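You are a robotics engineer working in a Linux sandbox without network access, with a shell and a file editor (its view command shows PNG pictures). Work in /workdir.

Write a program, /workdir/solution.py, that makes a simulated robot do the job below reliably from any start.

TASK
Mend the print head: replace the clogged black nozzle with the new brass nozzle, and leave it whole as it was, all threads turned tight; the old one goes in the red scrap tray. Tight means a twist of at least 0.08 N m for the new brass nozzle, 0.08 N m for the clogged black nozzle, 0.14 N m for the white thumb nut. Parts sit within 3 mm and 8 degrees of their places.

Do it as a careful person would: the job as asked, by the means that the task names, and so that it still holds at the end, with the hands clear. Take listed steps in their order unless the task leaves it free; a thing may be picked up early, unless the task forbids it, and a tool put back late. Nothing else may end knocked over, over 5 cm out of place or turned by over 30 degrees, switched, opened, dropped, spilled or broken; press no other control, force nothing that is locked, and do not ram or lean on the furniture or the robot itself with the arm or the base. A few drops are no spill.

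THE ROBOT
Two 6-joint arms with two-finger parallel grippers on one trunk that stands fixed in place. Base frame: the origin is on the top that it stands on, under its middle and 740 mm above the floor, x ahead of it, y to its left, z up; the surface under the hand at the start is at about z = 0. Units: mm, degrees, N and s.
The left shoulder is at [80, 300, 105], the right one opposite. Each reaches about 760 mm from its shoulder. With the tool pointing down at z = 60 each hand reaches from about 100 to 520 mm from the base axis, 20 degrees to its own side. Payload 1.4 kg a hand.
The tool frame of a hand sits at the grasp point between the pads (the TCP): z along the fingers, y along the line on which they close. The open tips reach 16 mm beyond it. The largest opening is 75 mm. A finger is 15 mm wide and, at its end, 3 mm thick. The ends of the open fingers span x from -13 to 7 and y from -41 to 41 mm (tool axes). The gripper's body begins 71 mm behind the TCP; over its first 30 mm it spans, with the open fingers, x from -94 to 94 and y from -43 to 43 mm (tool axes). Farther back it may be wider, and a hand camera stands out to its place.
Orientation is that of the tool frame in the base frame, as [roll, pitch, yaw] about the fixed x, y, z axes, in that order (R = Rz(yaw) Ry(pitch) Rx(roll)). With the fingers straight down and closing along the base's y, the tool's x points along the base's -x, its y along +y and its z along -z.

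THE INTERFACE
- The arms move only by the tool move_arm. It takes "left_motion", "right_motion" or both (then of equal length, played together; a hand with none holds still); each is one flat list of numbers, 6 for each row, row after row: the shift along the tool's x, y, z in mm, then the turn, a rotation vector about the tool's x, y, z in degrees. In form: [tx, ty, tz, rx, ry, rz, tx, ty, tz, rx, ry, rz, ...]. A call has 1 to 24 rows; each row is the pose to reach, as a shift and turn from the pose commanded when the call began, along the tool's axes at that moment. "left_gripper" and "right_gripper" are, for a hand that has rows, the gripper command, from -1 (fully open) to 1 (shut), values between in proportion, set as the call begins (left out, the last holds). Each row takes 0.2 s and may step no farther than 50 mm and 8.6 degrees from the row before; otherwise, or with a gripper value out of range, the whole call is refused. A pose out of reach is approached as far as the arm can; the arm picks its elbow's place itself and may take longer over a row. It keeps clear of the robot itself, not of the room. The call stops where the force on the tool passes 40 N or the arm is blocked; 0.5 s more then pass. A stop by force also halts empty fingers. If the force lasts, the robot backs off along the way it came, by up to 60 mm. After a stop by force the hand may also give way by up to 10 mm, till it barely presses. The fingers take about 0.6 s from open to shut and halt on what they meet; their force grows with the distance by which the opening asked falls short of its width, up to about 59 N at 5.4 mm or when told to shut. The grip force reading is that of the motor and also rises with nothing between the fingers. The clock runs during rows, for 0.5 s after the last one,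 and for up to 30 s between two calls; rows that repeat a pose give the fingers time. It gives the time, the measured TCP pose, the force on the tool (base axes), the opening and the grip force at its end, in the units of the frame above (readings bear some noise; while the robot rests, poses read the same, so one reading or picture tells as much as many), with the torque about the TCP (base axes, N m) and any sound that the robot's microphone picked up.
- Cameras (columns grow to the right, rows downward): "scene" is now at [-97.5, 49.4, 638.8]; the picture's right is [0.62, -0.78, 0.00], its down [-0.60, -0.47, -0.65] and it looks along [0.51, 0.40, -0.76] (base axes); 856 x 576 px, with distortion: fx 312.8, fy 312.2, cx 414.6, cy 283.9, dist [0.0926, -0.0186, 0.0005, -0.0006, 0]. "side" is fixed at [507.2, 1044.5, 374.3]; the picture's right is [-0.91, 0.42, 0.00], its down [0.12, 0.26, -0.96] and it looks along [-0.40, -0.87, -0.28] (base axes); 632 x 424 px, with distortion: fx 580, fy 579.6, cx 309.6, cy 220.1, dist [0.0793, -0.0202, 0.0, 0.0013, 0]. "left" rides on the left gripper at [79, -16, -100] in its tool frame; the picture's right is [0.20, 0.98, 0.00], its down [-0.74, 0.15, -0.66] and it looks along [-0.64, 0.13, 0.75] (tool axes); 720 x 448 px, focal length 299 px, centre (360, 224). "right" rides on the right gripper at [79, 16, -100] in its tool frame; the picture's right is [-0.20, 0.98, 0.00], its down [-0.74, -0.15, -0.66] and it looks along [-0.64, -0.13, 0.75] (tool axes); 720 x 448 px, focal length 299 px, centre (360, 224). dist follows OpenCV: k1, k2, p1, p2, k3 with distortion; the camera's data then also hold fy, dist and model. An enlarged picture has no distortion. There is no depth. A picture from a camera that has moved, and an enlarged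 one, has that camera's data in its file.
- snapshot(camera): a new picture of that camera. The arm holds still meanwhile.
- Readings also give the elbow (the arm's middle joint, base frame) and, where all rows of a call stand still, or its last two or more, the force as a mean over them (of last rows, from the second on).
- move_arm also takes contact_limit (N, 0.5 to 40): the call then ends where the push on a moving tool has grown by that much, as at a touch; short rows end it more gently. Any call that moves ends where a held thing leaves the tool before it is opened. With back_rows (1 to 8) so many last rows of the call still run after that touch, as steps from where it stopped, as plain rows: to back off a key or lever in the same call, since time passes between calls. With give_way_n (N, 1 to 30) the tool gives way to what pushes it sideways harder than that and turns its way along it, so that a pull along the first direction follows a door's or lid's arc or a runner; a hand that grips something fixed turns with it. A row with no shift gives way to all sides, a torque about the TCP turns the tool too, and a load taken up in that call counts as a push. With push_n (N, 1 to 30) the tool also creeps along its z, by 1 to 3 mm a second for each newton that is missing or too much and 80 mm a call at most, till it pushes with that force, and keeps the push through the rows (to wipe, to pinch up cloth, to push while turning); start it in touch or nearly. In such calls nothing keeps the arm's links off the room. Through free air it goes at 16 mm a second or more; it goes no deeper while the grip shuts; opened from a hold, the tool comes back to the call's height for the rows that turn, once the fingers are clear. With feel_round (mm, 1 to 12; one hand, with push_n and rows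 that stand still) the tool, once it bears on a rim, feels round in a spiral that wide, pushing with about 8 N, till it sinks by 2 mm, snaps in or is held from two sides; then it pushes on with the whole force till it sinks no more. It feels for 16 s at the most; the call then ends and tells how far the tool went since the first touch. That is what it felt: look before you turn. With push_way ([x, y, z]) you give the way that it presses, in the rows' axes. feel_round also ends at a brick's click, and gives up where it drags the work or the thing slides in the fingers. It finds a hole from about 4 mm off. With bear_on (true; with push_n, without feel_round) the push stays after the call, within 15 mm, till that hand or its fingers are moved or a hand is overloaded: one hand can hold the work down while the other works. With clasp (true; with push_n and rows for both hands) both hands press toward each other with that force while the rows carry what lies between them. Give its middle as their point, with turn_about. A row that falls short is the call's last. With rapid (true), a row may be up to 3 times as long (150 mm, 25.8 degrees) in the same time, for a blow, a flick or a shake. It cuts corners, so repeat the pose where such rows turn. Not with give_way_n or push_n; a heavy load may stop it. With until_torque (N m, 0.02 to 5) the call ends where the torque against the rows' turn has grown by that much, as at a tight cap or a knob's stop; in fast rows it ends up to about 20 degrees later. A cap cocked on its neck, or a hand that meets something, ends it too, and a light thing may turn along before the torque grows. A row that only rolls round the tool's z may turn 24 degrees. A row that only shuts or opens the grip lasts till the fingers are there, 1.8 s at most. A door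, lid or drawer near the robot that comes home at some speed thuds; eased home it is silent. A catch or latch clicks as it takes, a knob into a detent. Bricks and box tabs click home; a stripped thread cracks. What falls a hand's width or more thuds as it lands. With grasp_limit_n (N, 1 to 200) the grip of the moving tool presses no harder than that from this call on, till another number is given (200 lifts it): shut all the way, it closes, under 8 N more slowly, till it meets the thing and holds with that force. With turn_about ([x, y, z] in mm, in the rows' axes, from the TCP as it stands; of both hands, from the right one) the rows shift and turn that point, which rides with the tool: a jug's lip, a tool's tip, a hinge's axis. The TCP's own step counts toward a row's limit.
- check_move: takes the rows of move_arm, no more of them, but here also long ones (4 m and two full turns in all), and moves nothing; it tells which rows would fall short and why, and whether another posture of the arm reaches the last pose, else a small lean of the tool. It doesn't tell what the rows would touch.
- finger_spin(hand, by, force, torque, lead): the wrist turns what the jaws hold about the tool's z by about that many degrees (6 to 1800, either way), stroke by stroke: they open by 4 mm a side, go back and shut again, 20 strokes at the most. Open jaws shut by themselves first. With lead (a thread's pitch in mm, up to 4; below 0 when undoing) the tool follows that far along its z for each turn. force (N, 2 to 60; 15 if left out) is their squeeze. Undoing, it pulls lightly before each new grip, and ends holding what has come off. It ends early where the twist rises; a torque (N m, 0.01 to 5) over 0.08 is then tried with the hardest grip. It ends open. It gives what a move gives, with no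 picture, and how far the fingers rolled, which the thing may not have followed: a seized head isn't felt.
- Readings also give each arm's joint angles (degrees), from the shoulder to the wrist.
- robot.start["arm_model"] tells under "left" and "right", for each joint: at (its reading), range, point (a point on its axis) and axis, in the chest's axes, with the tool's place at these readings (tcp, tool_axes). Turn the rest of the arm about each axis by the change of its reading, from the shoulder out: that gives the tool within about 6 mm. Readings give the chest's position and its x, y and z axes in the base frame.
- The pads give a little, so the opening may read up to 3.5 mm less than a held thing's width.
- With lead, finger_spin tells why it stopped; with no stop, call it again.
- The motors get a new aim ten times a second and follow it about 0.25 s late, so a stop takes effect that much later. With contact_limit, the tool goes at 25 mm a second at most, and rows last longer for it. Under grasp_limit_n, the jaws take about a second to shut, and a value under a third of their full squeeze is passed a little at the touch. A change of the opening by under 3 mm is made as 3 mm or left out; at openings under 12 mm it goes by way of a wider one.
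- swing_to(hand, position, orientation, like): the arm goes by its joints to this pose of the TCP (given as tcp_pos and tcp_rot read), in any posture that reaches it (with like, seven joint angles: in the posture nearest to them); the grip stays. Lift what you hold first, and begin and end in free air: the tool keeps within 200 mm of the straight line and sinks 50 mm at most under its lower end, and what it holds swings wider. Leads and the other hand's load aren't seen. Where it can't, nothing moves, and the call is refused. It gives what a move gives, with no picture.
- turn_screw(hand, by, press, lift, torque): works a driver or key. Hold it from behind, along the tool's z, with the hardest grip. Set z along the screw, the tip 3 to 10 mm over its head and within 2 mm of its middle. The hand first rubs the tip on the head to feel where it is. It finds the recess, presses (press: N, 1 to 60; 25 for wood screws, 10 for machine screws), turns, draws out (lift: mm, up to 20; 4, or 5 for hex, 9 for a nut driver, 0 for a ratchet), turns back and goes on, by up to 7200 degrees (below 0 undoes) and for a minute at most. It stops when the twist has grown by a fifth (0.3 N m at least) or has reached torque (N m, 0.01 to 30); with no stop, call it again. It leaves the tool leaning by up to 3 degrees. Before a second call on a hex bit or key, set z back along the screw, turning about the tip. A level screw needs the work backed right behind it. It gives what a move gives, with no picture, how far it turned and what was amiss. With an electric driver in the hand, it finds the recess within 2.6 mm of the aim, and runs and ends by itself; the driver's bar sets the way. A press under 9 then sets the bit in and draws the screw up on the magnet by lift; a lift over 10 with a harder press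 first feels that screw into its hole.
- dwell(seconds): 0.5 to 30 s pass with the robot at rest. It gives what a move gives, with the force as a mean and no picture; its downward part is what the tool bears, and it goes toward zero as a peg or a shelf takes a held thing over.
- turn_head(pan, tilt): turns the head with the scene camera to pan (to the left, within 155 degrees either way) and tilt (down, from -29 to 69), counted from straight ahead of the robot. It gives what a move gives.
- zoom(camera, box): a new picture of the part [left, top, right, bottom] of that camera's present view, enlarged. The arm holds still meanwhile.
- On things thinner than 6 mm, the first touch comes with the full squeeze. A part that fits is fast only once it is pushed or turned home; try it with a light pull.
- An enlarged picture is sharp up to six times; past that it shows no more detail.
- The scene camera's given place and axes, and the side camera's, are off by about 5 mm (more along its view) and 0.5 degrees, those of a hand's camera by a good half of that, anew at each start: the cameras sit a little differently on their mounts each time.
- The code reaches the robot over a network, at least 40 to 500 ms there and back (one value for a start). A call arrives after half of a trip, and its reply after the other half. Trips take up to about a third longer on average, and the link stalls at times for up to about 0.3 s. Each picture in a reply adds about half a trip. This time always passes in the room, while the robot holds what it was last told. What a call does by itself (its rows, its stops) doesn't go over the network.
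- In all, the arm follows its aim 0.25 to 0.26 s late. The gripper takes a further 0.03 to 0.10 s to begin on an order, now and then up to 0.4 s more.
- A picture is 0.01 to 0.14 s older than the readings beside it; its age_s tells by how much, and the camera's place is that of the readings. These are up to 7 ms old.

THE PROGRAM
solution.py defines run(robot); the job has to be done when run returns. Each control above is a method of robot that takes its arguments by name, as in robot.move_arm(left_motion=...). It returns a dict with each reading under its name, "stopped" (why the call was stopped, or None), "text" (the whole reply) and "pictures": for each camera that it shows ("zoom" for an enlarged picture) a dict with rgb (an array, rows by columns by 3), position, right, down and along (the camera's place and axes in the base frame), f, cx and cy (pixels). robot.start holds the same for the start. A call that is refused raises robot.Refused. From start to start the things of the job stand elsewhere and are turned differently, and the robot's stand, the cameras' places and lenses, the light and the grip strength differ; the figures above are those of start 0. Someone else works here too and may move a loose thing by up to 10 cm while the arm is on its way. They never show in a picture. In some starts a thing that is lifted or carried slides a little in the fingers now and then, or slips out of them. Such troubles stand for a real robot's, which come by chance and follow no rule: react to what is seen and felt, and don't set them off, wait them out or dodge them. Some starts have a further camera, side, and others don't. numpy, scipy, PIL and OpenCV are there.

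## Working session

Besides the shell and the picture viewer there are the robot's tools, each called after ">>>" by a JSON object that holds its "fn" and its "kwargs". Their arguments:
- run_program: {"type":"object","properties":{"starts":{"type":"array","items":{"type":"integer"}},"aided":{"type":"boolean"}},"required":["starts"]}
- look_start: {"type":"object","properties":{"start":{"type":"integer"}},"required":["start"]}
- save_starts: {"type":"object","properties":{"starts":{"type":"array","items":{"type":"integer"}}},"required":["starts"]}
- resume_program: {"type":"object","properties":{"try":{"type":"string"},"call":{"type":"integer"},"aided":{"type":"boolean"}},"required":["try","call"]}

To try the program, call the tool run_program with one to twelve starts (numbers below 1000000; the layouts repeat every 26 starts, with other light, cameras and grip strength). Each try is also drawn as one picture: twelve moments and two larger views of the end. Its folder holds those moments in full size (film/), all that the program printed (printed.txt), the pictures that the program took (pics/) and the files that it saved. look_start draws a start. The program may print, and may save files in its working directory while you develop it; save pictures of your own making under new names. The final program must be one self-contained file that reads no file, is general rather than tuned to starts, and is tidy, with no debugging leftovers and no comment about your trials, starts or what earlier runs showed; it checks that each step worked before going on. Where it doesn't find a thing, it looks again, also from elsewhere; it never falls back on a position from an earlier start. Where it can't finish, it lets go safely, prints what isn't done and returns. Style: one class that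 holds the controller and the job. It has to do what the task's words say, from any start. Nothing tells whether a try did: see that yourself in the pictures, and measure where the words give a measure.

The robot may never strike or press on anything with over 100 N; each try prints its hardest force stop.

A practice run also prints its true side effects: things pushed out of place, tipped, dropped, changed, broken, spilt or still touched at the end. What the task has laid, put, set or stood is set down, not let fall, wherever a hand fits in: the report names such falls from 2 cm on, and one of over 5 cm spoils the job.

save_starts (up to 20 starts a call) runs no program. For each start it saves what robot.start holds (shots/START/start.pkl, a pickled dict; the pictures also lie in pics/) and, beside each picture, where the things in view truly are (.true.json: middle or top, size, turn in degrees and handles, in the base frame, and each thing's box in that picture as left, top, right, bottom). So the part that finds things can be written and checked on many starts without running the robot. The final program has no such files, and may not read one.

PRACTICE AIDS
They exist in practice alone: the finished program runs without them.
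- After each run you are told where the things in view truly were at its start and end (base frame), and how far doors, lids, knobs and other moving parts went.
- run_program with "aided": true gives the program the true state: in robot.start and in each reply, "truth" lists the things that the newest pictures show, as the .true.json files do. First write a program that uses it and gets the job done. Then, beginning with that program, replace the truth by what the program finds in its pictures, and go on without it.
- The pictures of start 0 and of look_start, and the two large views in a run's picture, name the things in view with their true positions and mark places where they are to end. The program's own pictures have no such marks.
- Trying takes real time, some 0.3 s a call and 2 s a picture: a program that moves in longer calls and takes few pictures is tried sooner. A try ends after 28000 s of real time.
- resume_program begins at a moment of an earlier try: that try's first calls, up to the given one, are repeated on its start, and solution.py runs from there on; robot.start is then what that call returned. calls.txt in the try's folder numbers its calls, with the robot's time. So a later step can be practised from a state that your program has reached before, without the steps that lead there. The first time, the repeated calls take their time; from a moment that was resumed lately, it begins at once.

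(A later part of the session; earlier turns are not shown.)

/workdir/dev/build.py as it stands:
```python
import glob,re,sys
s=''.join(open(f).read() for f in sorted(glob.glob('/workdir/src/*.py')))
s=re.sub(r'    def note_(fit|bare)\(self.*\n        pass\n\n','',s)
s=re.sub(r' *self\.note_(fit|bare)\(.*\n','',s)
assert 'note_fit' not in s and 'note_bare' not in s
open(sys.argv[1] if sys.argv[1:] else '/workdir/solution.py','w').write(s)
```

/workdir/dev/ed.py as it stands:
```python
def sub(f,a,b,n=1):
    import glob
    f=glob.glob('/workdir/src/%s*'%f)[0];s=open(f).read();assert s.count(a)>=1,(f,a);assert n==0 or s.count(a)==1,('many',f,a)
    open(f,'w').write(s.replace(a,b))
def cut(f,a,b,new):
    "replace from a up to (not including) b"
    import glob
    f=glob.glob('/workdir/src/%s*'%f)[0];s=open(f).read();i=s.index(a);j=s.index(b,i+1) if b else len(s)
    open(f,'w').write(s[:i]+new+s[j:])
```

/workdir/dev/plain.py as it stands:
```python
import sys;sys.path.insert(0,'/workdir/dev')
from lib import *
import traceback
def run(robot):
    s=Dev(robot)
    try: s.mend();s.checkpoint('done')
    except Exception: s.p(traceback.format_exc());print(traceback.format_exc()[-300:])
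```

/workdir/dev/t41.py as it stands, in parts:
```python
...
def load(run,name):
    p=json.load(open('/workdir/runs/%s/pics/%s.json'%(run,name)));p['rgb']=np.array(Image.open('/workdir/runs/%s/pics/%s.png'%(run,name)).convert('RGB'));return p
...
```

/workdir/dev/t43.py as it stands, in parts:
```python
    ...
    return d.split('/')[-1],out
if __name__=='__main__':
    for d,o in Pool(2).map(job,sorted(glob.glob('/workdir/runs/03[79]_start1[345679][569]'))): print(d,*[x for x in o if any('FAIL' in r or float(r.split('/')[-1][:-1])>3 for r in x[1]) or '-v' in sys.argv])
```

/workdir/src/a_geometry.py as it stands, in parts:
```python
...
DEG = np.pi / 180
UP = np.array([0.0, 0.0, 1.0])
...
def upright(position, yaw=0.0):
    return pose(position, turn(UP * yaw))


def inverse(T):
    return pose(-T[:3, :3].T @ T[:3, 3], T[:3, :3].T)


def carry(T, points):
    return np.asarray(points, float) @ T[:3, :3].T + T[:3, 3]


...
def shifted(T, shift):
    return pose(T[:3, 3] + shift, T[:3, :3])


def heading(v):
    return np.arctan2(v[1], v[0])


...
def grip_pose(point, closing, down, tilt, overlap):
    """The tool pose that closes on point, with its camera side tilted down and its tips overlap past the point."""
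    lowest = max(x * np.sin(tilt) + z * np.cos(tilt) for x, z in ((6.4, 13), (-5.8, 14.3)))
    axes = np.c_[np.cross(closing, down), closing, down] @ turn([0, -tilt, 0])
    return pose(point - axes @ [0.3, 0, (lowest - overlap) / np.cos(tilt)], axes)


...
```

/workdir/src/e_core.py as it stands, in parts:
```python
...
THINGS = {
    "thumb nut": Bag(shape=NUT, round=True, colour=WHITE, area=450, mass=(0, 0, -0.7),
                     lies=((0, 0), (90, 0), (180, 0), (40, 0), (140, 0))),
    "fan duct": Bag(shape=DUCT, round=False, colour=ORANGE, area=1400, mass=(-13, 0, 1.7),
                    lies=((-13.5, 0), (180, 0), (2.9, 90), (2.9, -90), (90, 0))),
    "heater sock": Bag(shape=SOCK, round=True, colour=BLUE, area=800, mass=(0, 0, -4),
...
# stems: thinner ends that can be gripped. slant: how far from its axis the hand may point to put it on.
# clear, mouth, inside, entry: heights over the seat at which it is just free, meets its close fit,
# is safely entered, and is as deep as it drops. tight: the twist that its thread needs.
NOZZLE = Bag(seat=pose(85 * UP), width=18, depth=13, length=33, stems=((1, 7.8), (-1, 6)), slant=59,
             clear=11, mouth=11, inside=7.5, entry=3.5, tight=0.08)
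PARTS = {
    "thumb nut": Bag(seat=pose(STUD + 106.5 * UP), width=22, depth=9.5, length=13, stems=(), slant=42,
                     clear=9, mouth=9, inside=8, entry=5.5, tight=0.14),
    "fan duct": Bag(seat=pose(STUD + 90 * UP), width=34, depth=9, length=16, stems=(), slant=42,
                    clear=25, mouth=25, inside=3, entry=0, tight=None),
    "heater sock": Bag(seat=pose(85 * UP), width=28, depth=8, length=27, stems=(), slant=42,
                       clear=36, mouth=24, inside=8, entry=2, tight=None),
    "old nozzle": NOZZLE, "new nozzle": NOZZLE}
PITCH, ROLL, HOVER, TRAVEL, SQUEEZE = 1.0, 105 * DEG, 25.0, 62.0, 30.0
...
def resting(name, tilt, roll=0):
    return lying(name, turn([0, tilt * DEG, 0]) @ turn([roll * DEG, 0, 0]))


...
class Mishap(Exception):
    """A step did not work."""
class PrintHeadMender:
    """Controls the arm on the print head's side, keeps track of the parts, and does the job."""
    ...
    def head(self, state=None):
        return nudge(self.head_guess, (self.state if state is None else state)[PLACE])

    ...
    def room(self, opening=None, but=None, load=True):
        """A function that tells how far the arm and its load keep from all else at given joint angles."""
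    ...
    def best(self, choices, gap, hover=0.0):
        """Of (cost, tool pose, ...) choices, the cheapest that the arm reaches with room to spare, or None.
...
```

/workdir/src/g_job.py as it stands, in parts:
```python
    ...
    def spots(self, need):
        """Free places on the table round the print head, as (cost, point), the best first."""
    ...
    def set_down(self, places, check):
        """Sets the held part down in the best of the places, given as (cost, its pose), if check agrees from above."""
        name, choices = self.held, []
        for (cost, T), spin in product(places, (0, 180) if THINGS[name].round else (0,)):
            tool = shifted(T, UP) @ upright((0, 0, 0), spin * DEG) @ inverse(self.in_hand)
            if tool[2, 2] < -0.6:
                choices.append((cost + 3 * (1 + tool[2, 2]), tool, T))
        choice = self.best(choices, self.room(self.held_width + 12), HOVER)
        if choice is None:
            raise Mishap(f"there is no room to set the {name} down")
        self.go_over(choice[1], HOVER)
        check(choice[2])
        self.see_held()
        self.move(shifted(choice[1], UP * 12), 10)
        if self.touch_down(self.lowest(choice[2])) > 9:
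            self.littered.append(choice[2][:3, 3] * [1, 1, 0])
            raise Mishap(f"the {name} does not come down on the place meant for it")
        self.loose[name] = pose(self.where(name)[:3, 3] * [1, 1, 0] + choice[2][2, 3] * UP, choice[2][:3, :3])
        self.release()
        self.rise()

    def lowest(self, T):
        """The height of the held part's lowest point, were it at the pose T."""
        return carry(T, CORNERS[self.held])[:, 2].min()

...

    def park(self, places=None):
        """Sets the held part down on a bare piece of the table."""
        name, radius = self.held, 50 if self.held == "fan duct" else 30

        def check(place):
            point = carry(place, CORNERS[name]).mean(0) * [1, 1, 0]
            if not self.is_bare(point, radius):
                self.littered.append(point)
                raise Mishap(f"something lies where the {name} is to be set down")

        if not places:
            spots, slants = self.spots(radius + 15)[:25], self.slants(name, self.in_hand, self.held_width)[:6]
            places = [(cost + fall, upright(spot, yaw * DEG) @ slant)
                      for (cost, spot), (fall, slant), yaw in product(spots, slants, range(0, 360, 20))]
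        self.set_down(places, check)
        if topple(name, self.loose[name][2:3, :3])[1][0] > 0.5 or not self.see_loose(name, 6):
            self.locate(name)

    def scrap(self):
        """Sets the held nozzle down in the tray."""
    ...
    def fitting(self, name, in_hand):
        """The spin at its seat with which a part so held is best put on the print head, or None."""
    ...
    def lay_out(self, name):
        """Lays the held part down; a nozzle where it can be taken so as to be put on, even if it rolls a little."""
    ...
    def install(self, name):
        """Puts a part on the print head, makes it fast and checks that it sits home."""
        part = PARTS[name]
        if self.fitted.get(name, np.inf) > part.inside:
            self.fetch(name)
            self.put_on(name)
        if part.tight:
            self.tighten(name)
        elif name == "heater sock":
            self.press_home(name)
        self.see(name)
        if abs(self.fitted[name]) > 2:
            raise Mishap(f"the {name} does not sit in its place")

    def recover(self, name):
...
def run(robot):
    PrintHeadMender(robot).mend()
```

```bash
cd /workdir && cat > dev/t44.py <<'E'
import sys;sys.path.insert(0,'/workdir/dev')
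from lib import *
class Refused(Exception): pass
class R:
    Refused=KeyError;start={}
s=PrintHeadMender(R);vars(s).update(pickle.load(open('/workdir/runs/041_start1309/ck_install_238.pkl','rb')))
print('hand',s.hand,'head',s.head()[:3,3],heading(s.head()[:3,0])/DEG,'shoulder',s.arm.points[0])
for k,T in s.loose.items(): print(k,T[:3,3],carry(inverse(s.head()),T[:3,3]),T[:3,2])
print('littered',s.littered,'shunned',len(s.shunned))
print('in_hand',s.in_hand,s.held_width)
name='new nozzle'
print('fitting',s.fitting(name,s.in_hand))
grip = resting(name, 90) @ grip_pose(0, np.array([0, -1.0, 0]), np.array([1.0, 0, 0]), 40 * DEG, 6.3)
gap=s.room(38,load=False)
t=time.time()
sp=s.spots(40);print(len(sp))
g2=s.room(s.held_width+12)
for cost,spot in sp:
    turns = [upright(spot, heading(s.arm.points[0] - spot) + yaw * DEG) for yaw in range(-105, 106, 15)]
    free = [bool(s.best([(0, T @ grip)], gap, HOVER)) for T in turns]
    ok=[]
    for T,f in zip(turns,free):
        o=0
        if f:
            for spin in (0,180):
                tool=shifted(T@resting(name,90),UP)@upright((0,0,0),spin*DEG)@inverse(s.in_hand)
                if tool[2,2]<-.6 and s.best([(0,tool)],g2,HOVER): o=1
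        ok.append('.+#'[f+o])
    print('%.2f'%cost,spot[:2].round(),''.join(ok))
print(time.time()-t)
E
python3 dev/t44.py | head -120
```

```text
hand left head [161.82 182.64   0.15] -135.88563178413744 shoulder [ 60.  299.9  64.1]
leaflet [353.61  48.18   0.  ] [-44.1  230.04  -0.1 ] [0. 0. 1.]
stand [ 26.85 102.68   0.  ] [152.56 -36.54  -0.27] [-0. -0.  1.]
tray [319.94 294.01   0.  ] [-191.04   30.11    0.01] [-0. -0.  1.]
thumb nut [277.58 179.62   8.35] [-81.    82.74   8.27] [0. 0. 1.]
fan duct [303.55 416.78  10.35] [-264.73  -69.45   10.41] [-0.22 -0.08  0.97]
heater sock [198.09 240.41  14.  ] [-66.24 -16.23  13.91] [-0.74 -0.67 -0.  ]
old nozzle [316.51 305.11  19.5 ] [-196.29   19.75   19.51] [-0. -0.  1.]
littered [] shunned 2
in_hand [[  0.43   0.01  -0.9  -16.04]
 [ -0.     1.     0.01  -0.34]
 [  0.9   -0.     0.43  12.33]
 [  0.     0.     0.     1.  ]] 4.4
fitting None
65
2.77 [206. 309.] ...............
2.82 [235. 337.] ..++.....+..+..
2.86 [-22. 171.] ..........+++..
2.98 [207. 338.] ..+............
2.99 [221. 351.] ..++.....+..+..
3.16 [207. 366.] ..++.....+..+..
3.17 [193. 352.] ............+..
3.24 [146.  56.] ...+.....++....
3.29 [131.  42.] ...+....++.....
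3.32 [193. 380.] ..++.....+..+..
3.35 [117.  56.] ..+.....++.....
3.42 [103.  42.] ..++....+......
3.50 [89. 56.] ..+............
3.51 [117.  28.] ...+...+++.....
3.66 [294. 478.] .+++++++++...+.
3.80 [103.  14.] ...+...+.......
3.81 [377. 391.] .+++++++.+..++.
3.92 [391. 377.] .+++++++.+.++..
4.01 [419. 320.] .+++++....+....
4.04 [405. 363.] .++++++.+..+...
4.19 [419. 348.] .++++++.+.++...
4.20 [432. 306.] .+++++...++....
4.35 [433. 334.] .+++.+..+.+....
4.44 [-66.  73.] .......+++++++.
4.44 [-52.  87.] ........++++++.
4.54 [447. 320.] .+++++...++....
4.56 [-80.  87.] .......+++++++.
4.58 [-66. 101.] ........++++++.
4.59 [-51. 115.] ........++++++.
4.61 [-81.  59.] ........++++++.
4.61 [-37. 129.] ........++++++.
4.63 [-94.  73.] .......+++++++.
4.64 [-23. 143.] .........++++..
4.67 [ -8. 157.] ...........++..
4.68 [-108.   88.] ......++++++++.
4.69 [-94. 102.] .......+++++++.
4.71 [-80. 116.] .......+++++++.
4.73 [461. 305.] .++++....+.....
4.74 [-65. 130.] ........++++++.
4.77 [-51. 143.] ........++++++.
4.82 [-37. 157.] .........++++..
4.95 [475. 291.] .++++....+.....
4.99 [-95.  45.] ..........++++.
5.01 [-109.   60.] ........++++++.
5.06 [-123.   74.] .......+++++++.
5.18 [489. 277.] .++++..........
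5.20 [ 87. -57.] .....+.........
5.38 [-109.   31.] ..........++++.
5.38 [-95.  17.] ...........+++.
5.40 [-123.   46.] ........++++++.
5.44 [-137.   60.] ........++++++.
5.47 [101. -71.] ......++.....+.
5.50 [ 73. -71.] ....+..........
5.75 [115. -85.] .............+.
5.76 [ 87. -85.] .....++........
5.82 [ 59. -84.] ....+..........
6.03 [101. -99.] ......+......+.
6.06 [ 73. -99.] .....++........
6.14 [ 44. -98.] ....+..........
6.27 [ 16. -98.] .+.............
6.32 [  87. -113.] .....++......+.
6.37 [  58. -113.] .....+.........
6.47 [  30. -112.] .+..+..........
6.62 [  72. -127.] ......+........
6.69 [  44. -127.] .+...+.........
2.6944234371185303
```

```bash
cd /workdir && cp -r src src_old6 && cat > /tmp/e1.py <<'E'
import sys;sys.path.insert(0,'/workdir/dev')
from ed import *
sub('g','''        for (cost, T), spin in product(places, (0, 180) if THINGS[name].round else (0,)):
            tool = shifted(T, UP) @ upright((0, 0, 0), spin * DEG) @ inverse(self.in_hand)
            if tool[2, 2] < -0.6:
                choices.append((cost + 3 * (1 + tool[2, 2]), tool, T))
''','''        for (cost, T), spin in product(places, (0, 180) if THINGS[name].round else (0,)):
            tool = T @ upright((0, 0, 0), spin * DEG) @ inverse(self.in_hand)
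            if tool[2, 2] < -0.6:
                choices += [(cost + 3 * (1 + tool[2, 2]) + 2 * lift, shifted(tool, lift * UP), T) for lift in (1, 4)]
''')
sub('g','''    def park(self, places=None):
        """Sets the held part down on a bare piece of the table."""
''','''    def park(self, preferred=()):
        """Sets the held part down on a bare piece of the table: in one of the preferred places if it can."""
''')
sub('g','''        if not places:
            spots, slants = self.spots(radius + 15)[:25], self.slants(name, self.in_hand, self.held_width)[:6]
            places = [(cost + fall, upright(spot, yaw * DEG) @ slant)
                      for (cost, spot), (fall, slant), yaw in product(spots, slants, range(0, 360, 20))]
        self.set_down(places, check)
''','''        spots, slants = self.spots(radius + 15)[:25], self.slants(name, self.in_hand, self.held_width)[:6]
        places = [(cost + fall, upright(spot, yaw * DEG) @ slant)
                  for (cost, spot), (fall, slant), yaw in product(spots, slants, range(0, 360, 20))]
        self.set_down([(cost - 40, T) for cost, T in preferred] + places, check)
''')
sub('g','''        if abs(self.fitted[name]) > 2:
            raise Mishap(f"the {name} does not sit in its place")
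''','''        if abs(self.fitted[name]) > part.home:
            raise Mishap(f"the {name} does not sit in its place")
        self.fitted[name] = 0.0
''')
sub('e','''# clear, mouth, inside, entry: heights over the seat at which it is just free, meets its close fit,
# is safely entered, and is as deep as it drops. tight: the twist that its thread needs.''','''# clear, mouth, inside, entry, home: heights over the seat at which it is just free, meets its close fit,
# is safely entered, is as deep as it drops, and counts as seated. tight: the twist that its thread needs.''')
sub('e','clear=11, mouth=11, inside=7.5, entry=3.5, tight','clear=11, mouth=11, inside=7.5, entry=3.5, home=2, tight')
sub('e','inside=8, entry=5.5, tight','inside=8, entry=5.5, home=2, tight')
sub('e','inside=3, entry=0, tight','inside=3, entry=0, home=3, tight')
sub('e','inside=8, entry=2, tight','inside=8, entry=2, home=2, tight')
E
python3 /tmp/e1.py && cat > dev/t45.py <<'E'
"set-down choice for every park checkpoint"
import sys;sys.path.insert(0,'/workdir/dev')
from lib import *
from multiprocessing import Pool
class Refused(Exception): pass
class R:
    Refused=KeyError;start={}
class Done(Exception): pass
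def job(f):
    s=PrintHeadMender(R);vars(s).update(pickle.load(open(f,'rb')));out=[]
    def go_over(T,h): out.append('z%.1f tilt%.0f at%s'%(s.lowest(T@s.in_hand),np.arccos(-T[2,2])/DEG,T[:2,3].round()));raise Done
    s.go_over=go_over;t=time.process_time()
    try: s.lay_out(s.held) if 'park' in f else s.scrap()
    except Done: pass
    except Exception as e: out.append(repr(e))
    return f[14:],s.held,out,round(time.process_time()-t,1)
if __name__=='__main__':
    fs=sorted(glob.glob('/workdir/runs/%s/ck_park*'%sys.argv[1])+glob.glob('/workdir/runs/%s/ck_scrap*'%sys.argv[1]))
    r=Pool(2).map(job,fs)
    for x in r:
        if '-v' in sys.argv or not x[2][0].startswith('z1.0') or x[3]>3: print(*x)
    print(len(r),'max time',max(x[3] for x in r))
E
python3 dev/t45.py 041_start1309 -v; python3 dev/t45.py '04[1]_*'; python3 dev/t45.py '039_*'
```

```text
< truncated: earlier output is in /tmp/bash_jobs.1000/2432cf018761/stdout >
.pkl new nozzle ['z1.0 tilt6 at[285. 177.]'] 22.6
041_start1067/ck_scrap_208.pkl old nozzle ['z5.0 tilt39 at[426. 566.]'] 1.4
041_start1149/ck_park_109.pkl thumb nut ['z1.0 tilt1 at[ 297. -462.]'] 13.7
041_start1149/ck_park_132.pkl fan duct ['z1.0 tilt14 at[ 332. -187.]'] 13.8
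041_start1149/ck_park_157.pkl heater sock ['z1.0 tilt1 at[ 367. -253.]'] 17.3
041_start1149/ck_park_244.pkl new nozzle ['z1.0 tilt3 at[ 250. -423.]'] 11.4
041_start1149/ck_scrap_218.pkl old nozzle ['z5.0 tilt40 at[  51. -121.]'] 1.3
041_start1259/ck_park_112.pkl thumb nut ['z1.0 tilt2 at[226.  93.]'] 10.2
041_start1259/ck_park_137.pkl fan duct ['z1.0 tilt14 at[307. 166.]'] 10.7
041_start1259/ck_park_159.pkl heater sock ['z1.0 tilt2 at[246.  34.]'] 29.9
041_start1259/ck_scrap_216.pkl old nozzle ['z5.0 tilt40 at[220. 408.]'] 2.3
041_start1287/ck_park_105.pkl thumb nut ['z1.0 tilt3 at[263. 157.]'] 13.5
041_start1287/ck_park_129.pkl fan duct ['z1.0 tilt13 at[331. 220.]'] 14.6
041_start1287/ck_park_154.pkl heater sock ['z1.0 tilt1 at[222. 256.]'] 29.7
041_start1287/ck_park_244.pkl new nozzle ['z1.0 tilt8 at[319. 299.]'] 14.1
041_start1287/ck_scrap_215.pkl old nozzle ['z5.0 tilt38 at[317. 452.]'] 2.8
041_start1309/ck_park_100.pkl thumb nut ['z1.0 tilt4 at[274. 181.]'] 17.1
041_start1309/ck_park_126.pkl fan duct ['z1.0 tilt13 at[300. 416.]'] 16.9
041_start1309/ck_park_152.pkl heater sock ['z1.0 tilt0 at[221. 267.]'] 9.0
041_start1309/ck_park_237.pkl new nozzle ['z4.0 tilt26 at[387. 374.]'] 10.4
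041_start1309/ck_park_238.pkl new nozzle ['z4.0 tilt26 at[387. 374.]'] 19.9
041_start1309/ck_park_239.pkl new nozzle ['z4.0 tilt26 at[387. 374.]'] 22.7
041_start1309/ck_park_240.pkl new nozzle ['z4.0 tilt26 at[387. 374.]'] 12.0
041_start1309/ck_park_241.pkl new nozzle ['z4.0 tilt26 at[387. 374.]'] 22.1
041_start1309/ck_scrap_207.pkl old nozzle ['z5.0 tilt39 at[319. 304.]'] 2.7
041_start1310/ck_park_110.pkl thumb nut ['z1.0 tilt4 at[193.  86.]'] 18.7
041_start1310/ck_park_130.pkl fan duct ['z1.0 tilt14 at[363. 280.]'] 7.1
041_start1310/ck_park_156.pkl heater sock ['z1.0 tilt1 at[250.  55.]'] 11.8
041_start1310/ck_scrap_214.pkl old nozzle ['z5.0 tilt39 at[271. 178.]'] 0.7
041_start1314/ck_park_101.pkl thumb nut ['z1.0 tilt2 at[327. 213.]'] 19.7
041_start1314/ck_park_123.pkl fan duct ['z1.0 tilt14 at[270. 435.]'] 12.2
041_start1314/ck_park_148.pkl heater sock ['z1.0 tilt0 at[373. 256.]'] 16.0
041_start1314/ck_scrap_206.pkl old nozzle ['z5.0 tilt39 at[472. 468.]'] 1.3
041_start1317/ck_park_105.pkl thumb nut ['z1.0 tilt2 at[ 345. -237.]'] 10.7
041_start1317/ck_park_130.pkl fan duct ['z1.0 tilt14 at[ 231. -431.]'] 6.5
041_start1317/ck_park_152.pkl heater sock ['z1.0 tilt0 at[ 287. -206.]'] 18.1
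041_start1317/ck_park_240.pkl new nozzle ['z1.0 tilt7 at[ 282. -462.]'] 16.8
041_start1317/ck_scrap_212.pkl old nozzle ['z5.0 tilt39 at[ 114. -105.]'] 2.2
041_start1319/ck_park_124.pkl fan duct ['z1.0 tilt13 at[ 352. -459.]'] 6.8
041_start1319/ck_park_145.pkl heater sock ['z1.0 tilt4 at[ 218. -340.]'] 11.9
041_start1319/ck_park_227.pkl new nozzle ['z1.0 tilt2 at[ 245. -422.]'] 8.1
041_start1319/ck_park_98.pkl thumb nut ['z1.0 tilt4 at[ 288. -265.]'] 12.4
041_start1319/ck_scrap_202.pkl old nozzle ['z5.0 tilt39 at[100. 113.]'] 1.7
041_start1324/ck_park_117.pkl thumb nut ['z1.0 tilt2 at[306. 197.]'] 25.1
041_start1324/ck_park_147.pkl fan duct ['z1.0 tilt14 at[363. 108.]'] 18.5
041_start1324/ck_park_170.pkl heater sock ['z1.0 tilt2 at[261. 123.]'] 13.8
041_start1324/ck_scrap_230.pkl old nozzle ['z5.0 tilt40 at[187.  54.]'] 0.4
041_start1324/ck_scrap_236.pkl old nozzle ['z5.0 tilt40 at[176.  35.]'] 0.4
041_start138/ck_park_115.pkl thumb nut ['z1.0 tilt2 at[ 280. -458.]'] 10.0
041_start138/ck_park_139.pkl fan duct ['z1.0 tilt14 at[ 318. -182.]'] 6.0
041_start138/ck_park_164.pkl heater sock ['z1.0 tilt1 at[ 354. -246.]'] 29.0
041_start138/ck_park_247.pkl new nozzle ['z1.0 tilt2 at[ 338. -456.]'] 27.9
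041_start138/ck_scrap_222.pkl old nozzle ['z5.0 tilt40 at[ 134. -173.]'] 2.3
61 max time 29.9
Still running in the background as job /tmp/bash_jobs.1000/2432cf018761 (pid 12652).
```

```bash
cd /workdir; J=/tmp/bash_jobs.1000/2432cf018761; cat $J/rc 2>/dev/null; kill -- -$(cat $J/pid) 2>/dev/null; head -12 $J/stdout | cut -c1-150; tail -3 $J/stdout | cut -c1-150; nproc; uptime; grep -n "preferred\|part.home\|for lift" src/g_job.py; cat > /tmp/p.py <<'E'
import sys;sys.path.insert(0,'/workdir/dev')
from t45 import *
import cProfile,pstats
cProfile.run("print(job('/workdir/runs/041_start1287/ck_park_154.pkl'))",'/tmp/pr')
pstats.Stats('/tmp/pr').sort_stats('cumtime').print_stats(14)
E
python3 /tmp/p.py | cut -c1-140 | tail -24
```

```text
0
041_start1309/ck_park_100.pkl thumb nut ['z1.0 tilt4 at[274. 181.]'] 20.5
041_start1309/ck_park_126.pkl fan duct ['z1.0 tilt13 at[300. 416.]'] 19.7
041_start1309/ck_park_152.pkl heater sock ['z1.0 tilt0 at[221. 267.]'] 10.9
041_start1309/ck_park_237.pkl new nozzle ['z4.0 tilt26 at[387. 374.]'] 9.8
041_start1309/ck_park_238.pkl new nozzle ['z4.0 tilt26 at[387. 374.]'] 23.3
041_start1309/ck_park_239.pkl new nozzle ['z4.0 tilt26 at[387. 374.]'] 11.7
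041_start1309/ck_park_240.pkl new nozzle ['z4.0 tilt26 at[387. 374.]'] 10.1
041_start1309/ck_park_241.pkl new nozzle ['z4.0 tilt26 at[387. 374.]'] 11.3
041_start1309/ck_scrap_207.pkl old nozzle ['z5.0 tilt39 at[319. 304.]'] 2.6
9 max time 23.3
041_start1040/ck_park_124.pkl fan duct ['z1.0 tilt14 at[311. 222.]'] 13.4
041_start1040/ck_park_147.pkl heater sock ['z1.0 tilt1 at[174.  32.]'] 12.6
039_start180/ck_park_487.pkl thumb nut ['z1.0 tilt40 at[298. 182.]'] 8.7
039_start180/ck_scrap_230.pkl old nozzle ['z5.0 tilt39 at[181.  47.]'] 1.3
52 max time 29.6
2
 18:34:48 up 18:30,  0 users,  load average: 0.06, 1.58, 1.70
132:                choices += [(cost + 3 * (1 + tool[2, 2]) + 2 * lift, shifted(tool, lift * UP), T) for lift in (1, 4)]
177:    def park(self, preferred=()):
178:        """Sets the held part down on a bare piece of the table: in one of the preferred places if it can."""
190:        self.set_down([(cost - 40, T) for cost, T in preferred] + places, check)
460:        if abs(self.fitted[name]) > part.home:
Wed Dec 30 18:34:54 2026    /tmp/pr

         2698827 function calls (2698821 primitive calls) in 5.932 seconds

   Ordered by: cumulative time
   List reduced from 210 to 14 due to restriction <14>

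   ncalls  tottime  percall  cumtime  percall filename:lineno(function)
        1    0.000    0.000    5.932    5.932 {built-in method builtins.exec}
        1    0.000    0.000    5.932    5.932 <string>:1(<module>)
        1    0.002    0.002    5.932    5.932 /workdir/dev/t45.py:9(job)
        1    0.000    0.000    5.928    5.928 ALL:1577(lay_out)
        1    0.004    0.004    5.928    5.928 ALL:1418(park)
        1    0.029    0.029    5.894    5.894 ALL:1367(set_down)
        1    0.009    0.009    5.755    5.755 ALL:895(best)
     2470    3.042    0.001    4.174    0.002 ALL:882(gap)
     1512    0.136    0.000    1.342    0.001 ALL:518(joints_for)
      900    0.005    0.000    1.087    0.001 ALL:534(posture)
     7134    0.124    0.000    0.571    0.000 ALL:53(offset)
     2470    0.487    0.000    0.487    0.000 {method 'reduceat' of 'numpy.ufunc' objects}
     9604    0.215    0.000    0.472    0.000 ALL:505(links)
     4940    0.142    0.000    0.340    0.000 ALL:594(ball_gap)
```

```bash
cd /workdir && python3 dev/build.py && cp solution.py dev/final_042.py && cp dev/plain.py solution.py; python3 -c "print([n%26 for n in (1309,1310,2009,2011,2021,2022,2026,2006,2013,2003,2004,2015)])"
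```

```text
[9, 10, 7, 9, 19, 20, 24, 4, 11, 1, 2, 13]
```

>>> {"fn": "run_program", "kwargs": {"starts": [1309,1310,2009,2011,2021,2022,2026,2006,2013,2003,2004,2015], "aided": false}}

```text
start 1309: the program ran to its end; ended at 899 s after 509 calls; force stops 0; side effects: none; picture: runs/042_start1309/film.png
truly, at the start (base frame, mm): fan duct middle [146.0, 175.0, 90.0], turned -135.0 degrees; new brass nozzle middle [82.0, 67.0, 9.0], turned -118.0 degrees; heater sock middle [158.0, 187.0, 80.0], turned -135.0 degrees; white thumb nut middle [128.0, 158.0, 105.0], turned -135.0 degrees; clogged black nozzle middle [158.0, 187.0, 86.0], turned -135.0 degrees; red scrap tray inside top [313.0, 300.0, 4.0], turned -147.0 degrees; red scrap tray middle [313.0, 300.0, 14.0], turned -147.0 degrees; print head leaflet middle [351.0, 41.0, 133.0], turned -139.0 degrees; brass brush middle [52.0, -505.0, 9.0], turned -123.0 degrees; nozzle stand middle [30.0, 96.0, 9.0], turned -130.0 degrees
truly, at the end (base frame, mm): fan duct middle [145.0, 176.0, 90.0], turned -133.0 degrees; new brass nozzle middle [158.0, 187.0, 86.0], turned 78.0 degrees; heater sock middle [158.0, 187.0, 80.0], turned 162.0 degrees; white thumb nut middle [128.0, 158.0, 105.0], turned 72.0 degrees; clogged black nozzle middle [317.0, 301.0, 13.0], turned -150.0 degrees; red scrap tray inside top [315.0, 297.0, 4.0], turned -147.0 degrees; red scrap tray middle [315.0, 297.0, 14.0], turned -147.0 degrees; print head leaflet middle [351.0, 41.0, 133.0], turned -139.0 degrees; brass brush middle [52.0, -505.0, 9.0], turned -123.0 degrees; nozzle stand middle [30.0, 96.0, 9.0], turned -130.0 degrees
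The print head is mended and the old nozzle lies in the tray.

start 1310: the program ran to its end; ended at 687 s after 365 calls; force stops 0; side effects: none; picture: runs/042_start1310/film.png
truly, at the start (base frame, mm): fan duct middle [146.0, 175.0, 90.0], turned -135.0 degrees; new brass nozzle middle [112.0, -72.0, 9.0], turned 37.0 degrees; heater sock middle [158.0, 187.0, 80.0], turned -135.0 degrees; white thumb nut middle [128.0, 158.0, 105.0], turned -135.0 degrees; clogged black nozzle middle [158.0, 187.0, 86.0], turned -135.0 degrees; red scrap tray inside top [273.0, 174.0, 4.0], turned -141.0 degrees; red scrap tray middle [273.0, 174.0, 14.0], turned -141.0 degrees; print head leaflet middle [340.0, -56.0, 133.0], turned -134.0 degrees
truly, at the end (base frame, mm): fan duct middle [348.0, 283.0, 5.0], turned -1.0 degrees; new brass nozzle middle [158.0, 187.0, 86.0], turned 71.0 degrees; heater sock middle [259.0, 56.0, 14.0], turned -100.0 degrees; white thumb nut middle [201.0, 88.0, 7.0], turned 146.0 degrees; clogged black nozzle middle [276.0, 177.0, 13.0], turned -173.0 degrees; red scrap tray inside top [273.0, 172.0, 4.0], turned -141.0 degrees; red scrap tray middle [273.0, 172.0, 14.0], turned -141.0 degrees; print head leaflet middle [340.0, -56.0, 133.0], turned -134.0 degrees
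Try 1 with the heater sock: the heater sock is not seen in the fingers.
Try 2 with the heater sock: the heater sock is not seen in the fingers.
Try 3 with the heater sock: the heater sock is not seen in the fingers.
Try 4 with the heater sock: the heater sock is not seen in the fingers.
Try 5 with the heater sock: the heater sock is not seen in the fingers.
Try 6 with the heater sock: the heater sock is not seen in the fingers.
Try 7 with the heater sock: the heater sock is not seen in the fingers.
Try 8 with the heater sock: the heater sock is not seen in the fingers.
Not done: install the heater sock, install the fan duct, install the thumb nut.

start 2009: the program ran to its end; ended at 1106 s after 688 calls; force stops 0; side effects: none; picture: runs/042_start2009/film.png
truly, at the start (base frame, mm): fan duct middle [75.0, 105.0, 90.0], turned -135.0 degrees; new brass nozzle middle [66.0, 144.0, 17.0], turned -153.0 degrees; heater sock middle [87.0, 117.0, 80.0], turned -135.0 degrees; white thumb nut middle [57.0, 87.0, 105.0], turned -135.0 degrees; clogged black nozzle middle [87.0, 117.0, 86.0], turned -135.0 degrees; red scrap tray inside top [299.0, 262.0, 4.0], turned -117.0 degrees; red scrap tray middle [299.0, 262.0, 14.0], turned -117.0 degrees; print head leaflet middle [320.0, -15.0, 133.0], turned -126.0 degrees; mug middle [788.0, 245.0, 48.0], turned 65.0 degrees
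truly, at the end (base frame, mm): fan duct middle [74.0, 105.0, 90.0], turned -134.0 degrees; new brass nozzle middle [87.0, 117.0, 86.0], turned 40.0 degrees; heater sock middle [87.0, 117.0, 80.0], turned 2.0 degrees; white thumb nut middle [57.0, 87.0, 105.0], turned 163.0 degrees; clogged black nozzle middle [303.0, 262.0, 13.0], turned -161.0 degrees; red scrap tray inside top [300.0, 259.0, 4.0], turned -117.0 degrees; red scrap tray middle [300.0, 259.0, 14.0], turned -117.0 degrees; print head leaflet middle [320.0, -15.0, 133.0], turned -126.0 degrees
Try 1 with the fan duct: something lies where the fan duct is to be set down.
Try 1 with the new nozzle: there is no room to grip the new nozzle.
Try 2 with the new nozzle: something lies where the new nozzle is to be set down.
The print head is mended and the old nozzle lies in the tray.

start 2011: the program ran to its end; ended at 1147 s after 561 calls; force stops 0; side effects: none; picture: runs/042_start2011/film.png
truly, at the start (base frame, mm): fan duct middle [146.0, 175.0, 90.0], turned -135.0 degrees; new brass nozzle middle [82.0, 67.0, 9.0], turned -118.0 degrees; heater sock middle [158.0, 187.0, 80.0], turned -135.0 degrees; white thumb nut middle [128.0, 158.0, 105.0], turned -135.0 degrees; clogged black nozzle middle [158.0, 187.0, 86.0], turned -135.0 degrees; red scrap tray inside top [313.0, 300.0, 4.0], turned -147.0 degrees; red scrap tray middle [313.0, 300.0, 14.0], turned -147.0 degrees; print head leaflet middle [351.0, 41.0, 133.0], turned -139.0 degrees; nozzle stand middle [30.0, 96.0, 9.0], turned -130.0 degrees
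truly, at the end (base frame, mm): fan duct middle [145.0, 176.0, 90.0], turned -134.0 degrees; new brass nozzle middle [158.0, 187.0, 86.0], turned 122.0 degrees; heater sock middle [158.0, 187.0, 80.0], turned 176.0 degrees; white thumb nut middle [128.0, 158.0, 105.0], turned 61.0 degrees; clogged black nozzle middle [320.0, 304.0, 13.0], turned -151.0 degrees; red scrap tray inside top [316.0, 296.0, 4.0], turned -147.0 degrees; red scrap tray middle [316.0, 296.0, 14.0], turned -147.0 degrees; print head leaflet middle [362.0, 44.0, 133.0], turned -138.0 degrees; nozzle stand middle [30.0, 96.0, 9.0], turned -130.0 degrees
Try 1 with the new nozzle: the new nozzle is no longer as it was.
Try 2 with the new nozzle: the fingers do not get round the new nozzle.
The print head is mended and the old nozzle lies in the tray.

start 2021: the program ran to its end; ended at 933 s after 538 calls; force stops 0; side effects: none; picture: runs/042_start2021/film.png
truly, at the start (base frame, mm): fan duct middle [178.0, -208.0, 90.0], turned -45.0 degrees; new brass nozzle middle [252.0, -421.0, 9.0], turned -33.0 degrees; heater sock middle [166.0, -196.0, 80.0], turned -45.0 degrees; white thumb nut middle [196.0, -226.0, 105.0], turned -45.0 degrees; clogged black nozzle middle [166.0, -196.0, 86.0], turned -45.0 degrees; red scrap tray inside top [102.0, 115.0, 4.0], turned -83.0 degrees; nozzle stand middle [303.0, -349.0, 9.0], turned -62.0 degrees; print head leaflet middle [364.0, -135.0, 133.0], turned -46.0 degrees; red scrap tray middle [102.0, 115.0, 14.0], turned -83.0 degrees; mug middle [38.0, 505.0, 48.0], turned 155.0 degrees
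truly, at the end (base frame, mm): fan duct middle [178.0, -208.0, 90.0], turned -45.0 degrees; new brass nozzle middle [166.0, -196.0, 86.0], turned 161.0 degrees; heater sock middle [166.0, -196.0, 80.0], turned -96.0 degrees; white thumb nut middle [196.0, -226.0, 105.0], turned -127.0 degrees; clogged black nozzle middle [106.0, 118.0, 13.0], turned 19.0 degrees; red scrap tray inside top [102.0, 124.0, 4.0], turned -83.0 degrees; nozzle stand middle [303.0, -349.0, 9.0], turned -62.0 degrees; red scrap tray middle [102.0, 124.0, 14.0], turned -83.0 degrees; print head leaflet middle [364.0, -135.0, 133.0], turned -46.0 degrees; mug middle [38.0, 505.0, 48.0], turned 155.0 degrees
The print head is mended and the old nozzle lies in the tray.

start 2022: the program ran to its end; ended at 1143 s after 510 calls; force stops 0; side effects: none; picture: runs/042_start2022/film.png
truly, at the start (base frame, mm): fan duct middle [284.0, -314.0, 90.0], turned -45.0 degrees; new brass nozzle middle [310.0, -257.0, 9.0], turned 138.0 degrees; heater sock middle [272.0, -302.0, 80.0], turned -45.0 degrees; white thumb nut middle [302.0, -332.0, 105.0], turned -45.0 degrees; clogged black nozzle middle [272.0, -302.0, 86.0], turned -45.0 degrees; red scrap tray inside top [167.0, -146.0, 4.0], turned -18.0 degrees; nozzle stand middle [394.0, -364.0, 9.0], turned -47.0 degrees; mug middle [144.0, 399.0, 48.0], turned 155.0 degrees; red scrap tray middle [167.0, -146.0, 14.0], turned -18.0 degrees; print head leaflet middle [513.0, -157.0, 133.0], turned -51.0 degrees
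truly, at the end (base frame, mm): fan duct middle [284.0, -314.0, 90.0], turned -45.0 degrees; new brass nozzle middle [272.0, -302.0, 86.0], turned -119.0 degrees; heater sock middle [272.0, -302.0, 80.0], turned -44.0 degrees; white thumb nut middle [302.0, -332.0, 104.0], turned -42.0 degrees; clogged black nozzle middle [171.0, -145.0, 13.0], turned 25.0 degrees; red scrap tray inside top [166.0, -140.0, 4.0], turned -18.0 degrees; nozzle stand middle [394.0, -364.0, 9.0], turned -47.0 degrees; mug middle [144.0, 399.0, 48.0], turned 155.0 degrees; red scrap tray middle [166.0, -140.0, 14.0], turned -18.0 degrees; print head leaflet middle [513.0, -157.0, 133.0], turned -51.0 degrees
The print head is mended and the old nozzle lies in the tray.

start 2026: the program ran to its end; ended at 917 s after 543 calls; force stops 0; side effects: none; picture: runs/042_start2026/film.png
truly, at the start (base frame, mm): fan duct middle [420.0, 249.0, 90.0], turned 45.0 degrees; new brass nozzle middle [452.0, 409.0, 9.0], turned -117.0 degrees; heater sock middle [408.0, 237.0, 80.0], turned 45.0 degrees; white thumb nut middle [438.0, 267.0, 105.0], turned 44.0 degrees; clogged black nozzle middle [408.0, 237.0, 86.0], turned 45.0 degrees; red scrap tray inside top [191.0, 38.0, 4.0], turned 28.0 degrees; nozzle stand middle [543.0, 358.0, 9.0], turned 9.0 degrees; print head leaflet middle [333.0, 492.0, 133.0], turned 46.0 degrees; red scrap tray middle [191.0, 38.0, 14.0], turned 28.0 degrees
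truly, at the end (base frame, mm): fan duct middle [420.0, 249.0, 90.0], turned 45.0 degrees; new brass nozzle middle [408.0, 237.0, 86.0], turned -142.0 degrees; heater sock middle [408.0, 237.0, 80.0], turned -143.0 degrees; white thumb nut middle [438.0, 267.0, 104.0], turned -153.0 degrees; clogged black nozzle middle [183.0, 29.0, 13.0], turned 58.0 degrees; red scrap tray inside top [194.0, 35.0, 4.0], turned 28.0 degrees; red scrap tray middle [194.0, 35.0, 14.0], turned 28.0 degrees; print head leaflet middle [333.0, 492.0, 133.0], turned 46.0 degrees; nozzle stand middle [543.0, 358.0, 9.0], turned 9.0 degrees
Try 1 with the old nozzle: the tray has been moved.
Try 1 with the heater sock: the heater sock is no longer as it was.
The print head is mended and the old nozzle lies in the tray.

start 2006: the program ran to its end; ended at 861 s after 494 calls; force stops 0; side effects: none; picture: runs/042_start2006/film.png
truly, at the start (base frame, mm): fan duct middle [129.0, 77.0, 90.0], turned -90.0 degrees; new brass nozzle middle [90.0, -44.0, 9.0], turned 47.0 degrees; heater sock middle [129.0, 94.0, 80.0], turned -90.0 degrees; white thumb nut middle [129.0, 52.0, 105.0], turned -90.0 degrees; clogged black nozzle middle [129.0, 94.0, 86.0], turned -90.0 degrees; red scrap tray middle [222.0, 408.0, 14.0], turned -58.0 degrees; brass brush middle [544.0, -470.0, 9.0], turned -78.0 degrees; print head leaflet middle [429.0, 39.0, 133.0], turned -83.0 degrees; nozzle stand middle [178.0, -138.0, 9.0], turned -91.0 degrees
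truly, at the end (base frame, mm): fan duct middle [129.0, 77.0, 90.0], turned -90.0 degrees; new brass nozzle middle [129.0, 94.0, 86.0], turned 53.0 degrees; heater sock middle [129.0, 94.0, 80.0], turned 112.0 degrees; white thumb nut middle [129.0, 52.0, 104.0], turned 154.0 degrees; clogged black nozzle middle [221.0, 414.0, 13.0], turned -119.0 degrees; red scrap tray inside top [223.0, 408.0, 4.0], turned -58.0 degrees; nozzle stand middle [178.0, -138.0, 9.0], turned -91.0 degrees; brass brush middle [544.0, -470.0, 9.0], turned -78.0 degrees; print head leaflet middle [429.0, 39.0, 133.0], turned -83.0 degrees; red scrap tray middle [223.0, 408.0, 14.0], turned -58.0 degrees
The print head is mended and the old nozzle lies in the tray.

start 2013: the program ran to its end; ended at 1013 s after 517 calls; force stops 0; side effects: none; picture: runs/042_start2013/film.png
truly, at the start (base frame, mm): fan duct middle [129.0, 77.0, 90.0], turned -90.0 degrees; new brass nozzle middle [197.0, -28.0, 9.0], turned -146.0 degrees; heater sock middle [129.0, 94.0, 80.0], turned -90.0 degrees; white thumb nut middle [129.0, 52.0, 105.0], turned -90.0 degrees; clogged black nozzle middle [129.0, 94.0, 86.0], turned -90.0 degrees; red scrap tray inside top [233.0, 399.0, 4.0], turned -121.0 degrees; red scrap tray middle [233.0, 399.0, 14.0], turned -121.0 degrees; print head leaflet middle [411.0, 62.0, 133.0], turned -105.0 degrees; brass brush middle [544.0, -470.0, 9.0], turned -78.0 degrees; nozzle stand middle [55.0, -147.0, 9.0], turned -79.0 degrees; mug middle [534.0, 680.0, 48.0], turned 110.0 degrees
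truly, at the end (base frame, mm): fan duct middle [129.0, 77.0, 90.0], turned -90.0 degrees; new brass nozzle middle [129.0, 94.0, 86.0], turned 45.0 degrees; heater sock middle [129.0, 94.0, 80.0], turned 104.0 degrees; white thumb nut middle [129.0, 52.0, 105.0], turned -93.0 degrees; clogged black nozzle middle [232.0, 397.0, 13.0], turned -119.0 degrees; red scrap tray inside top [235.0, 398.0, 4.0], turned -121.0 degrees; print head leaflet middle [411.0, 62.0, 133.0], turned -105.0 degrees; red scrap tray middle [235.0, 398.0, 14.0], turned -121.0 degrees; brass brush middle [544.0, -470.0, 9.0], turned -78.0 degrees; nozzle stand middle [55.0, -147.0, 9.0], turned -79.0 degrees
Try 1 with the heater sock: the heater sock is no longer as it was.
The print head is mended and the old nozzle lies in the tray.

start 2003: the program ran to its end; ended at 865 s after 497 calls; force stops 0; side effects: none; picture: runs/042_start2003/film.png
truly, at the start (base frame, mm): fan duct middle [287.0, 317.0, 90.0], turned -135.0 degrees; new brass nozzle middle [132.0, 200.0, 9.0], turned -22.0 degrees; heater sock middle [299.0, 329.0, 80.0], turned -135.0 degrees; white thumb nut middle [269.0, 299.0, 105.0], turned -135.0 degrees; clogged black nozzle middle [299.0, 329.0, 86.0], turned -135.0 degrees; red scrap tray inside top [433.0, 566.0, 4.0], turned -145.0 degrees; print head leaflet middle [527.0, 148.0, 133.0], turned -132.0 degrees; brass brush middle [194.0, -363.0, 9.0], turned -123.0 degrees; red scrap tray middle [433.0, 566.0, 14.0], turned -145.0 degrees; nozzle stand middle [156.0, 114.0, 9.0], turned -128.0 degrees
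truly, at the end (base frame, mm): fan duct middle [287.0, 316.0, 90.0], turned -135.0 degrees; new brass nozzle middle [299.0, 329.0, 86.0], turned 126.0 degrees; heater sock middle [299.0, 329.0, 80.0], turned -51.0 degrees; white thumb nut middle [269.0, 299.0, 105.0], turned 157.0 degrees; clogged black nozzle middle [403.0, 548.0, 14.0], turned 81.0 degrees; red scrap tray inside top [436.0, 568.0, 4.0], turned -145.0 degrees; brass brush middle [194.0, -363.0, 9.0], turned -123.0 degrees; nozzle stand middle [156.0, 114.0, 9.0], turned -128.0 degrees; print head leaflet middle [527.0, 148.0, 133.0], turned -132.0 degrees
The print head is mended and the old nozzle lies in the tray.

start 2004: the program ran to its end; ended at 919 s after 517 calls; force stops 0; side effects: none; picture: runs/042_start2004/film.png
truly, at the start (base frame, mm): fan duct middle [320.0, -349.0, 90.0], turned -45.0 degrees; new brass nozzle middle [246.0, -391.0, 9.0], turned 38.0 degrees; heater sock middle [308.0, -337.0, 80.0], turned -45.0 degrees; white thumb nut middle [337.0, -367.0, 105.0], turned -45.0 degrees; clogged black nozzle middle [308.0, -337.0, 86.0], turned -45.0 degrees; red scrap tray inside top [122.0, -96.0, 4.0], turned -71.0 degrees; mug middle [180.0, 363.0, 48.0], turned 155.0 degrees; print head leaflet middle [484.0, -114.0, 133.0], turned -38.0 degrees; nozzle stand middle [481.0, -443.0, 9.0], turned -14.0 degrees; red scrap tray middle [122.0, -96.0, 14.0], turned -71.0 degrees
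truly, at the end (base frame, mm): fan duct middle [320.0, -350.0, 90.0], turned -45.0 degrees; new brass nozzle middle [308.0, -337.0, 86.0], turned 113.0 degrees; heater sock middle [308.0, -337.0, 80.0], turned 98.0 degrees; white thumb nut middle [337.0, -367.0, 105.0], turned -151.0 degrees; clogged black nozzle middle [126.0, -94.0, 13.0], turned 48.0 degrees; red scrap tray inside top [118.0, -93.0, 4.0], turned -71.0 degrees; mug middle [180.0, 363.0, 48.0], turned 155.0 degrees; red scrap tray middle [118.0, -93.0, 14.0], turned -71.0 degrees; print head leaflet middle [484.0, -114.0, 133.0], turned -38.0 degrees; nozzle stand middle [481.0, -443.0, 9.0], turned -14.0 degrees
The print head is mended and the old nozzle lies in the tray.

start 2015: the program ran to its end; ended at 1142 s after 555 calls; force stops 0; side effects: none; picture: runs/042_start2015/film.png
truly, at the start (base frame, mm): fan duct middle [146.0, 175.0, 90.0], turned -135.0 degrees; new brass nozzle middle [9.0, 181.0, 9.0], turned -107.0 degrees; heater sock middle [158.0, 187.0, 80.0], turned -135.0 degrees; white thumb nut middle [128.0, 158.0, 105.0], turned -135.0 degrees; clogged black nozzle middle [158.0, 187.0, 86.0], turned -135.0 degrees; red scrap tray inside top [337.0, 445.0, 4.0], turned -103.0 degrees; red scrap tray middle [337.0, 445.0, 14.0], turned -103.0 degrees; print head leaflet middle [365.0, 56.0, 133.0], turned -150.0 degrees; nozzle stand middle [66.0, 77.0, 9.0], turned -130.0 degrees
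truly, at the end (base frame, mm): fan duct middle [145.0, 176.0, 90.0], turned -133.0 degrees; new brass nozzle middle [158.0, 187.0, 86.0], turned 30.0 degrees; heater sock middle [158.0, 187.0, 80.0], turned 121.0 degrees; white thumb nut middle [128.0, 158.0, 104.0], turned 102.0 degrees; clogged black nozzle middle [336.0, 447.0, 13.0], turned -117.0 degrees; red scrap tray inside top [339.0, 445.0, 4.0], turned -103.0 degrees; print head leaflet middle [365.0, 56.0, 133.0], turned -150.0 degrees; red scrap tray middle [339.0, 445.0, 14.0], turned -103.0 degrees; nozzle stand middle [66.0, 77.0, 9.0], turned -130.0 degrees
Try 1 with the new nozzle: the new nozzle is no longer as it was.
The print head is mended and the old nozzle lies in the tray.
```

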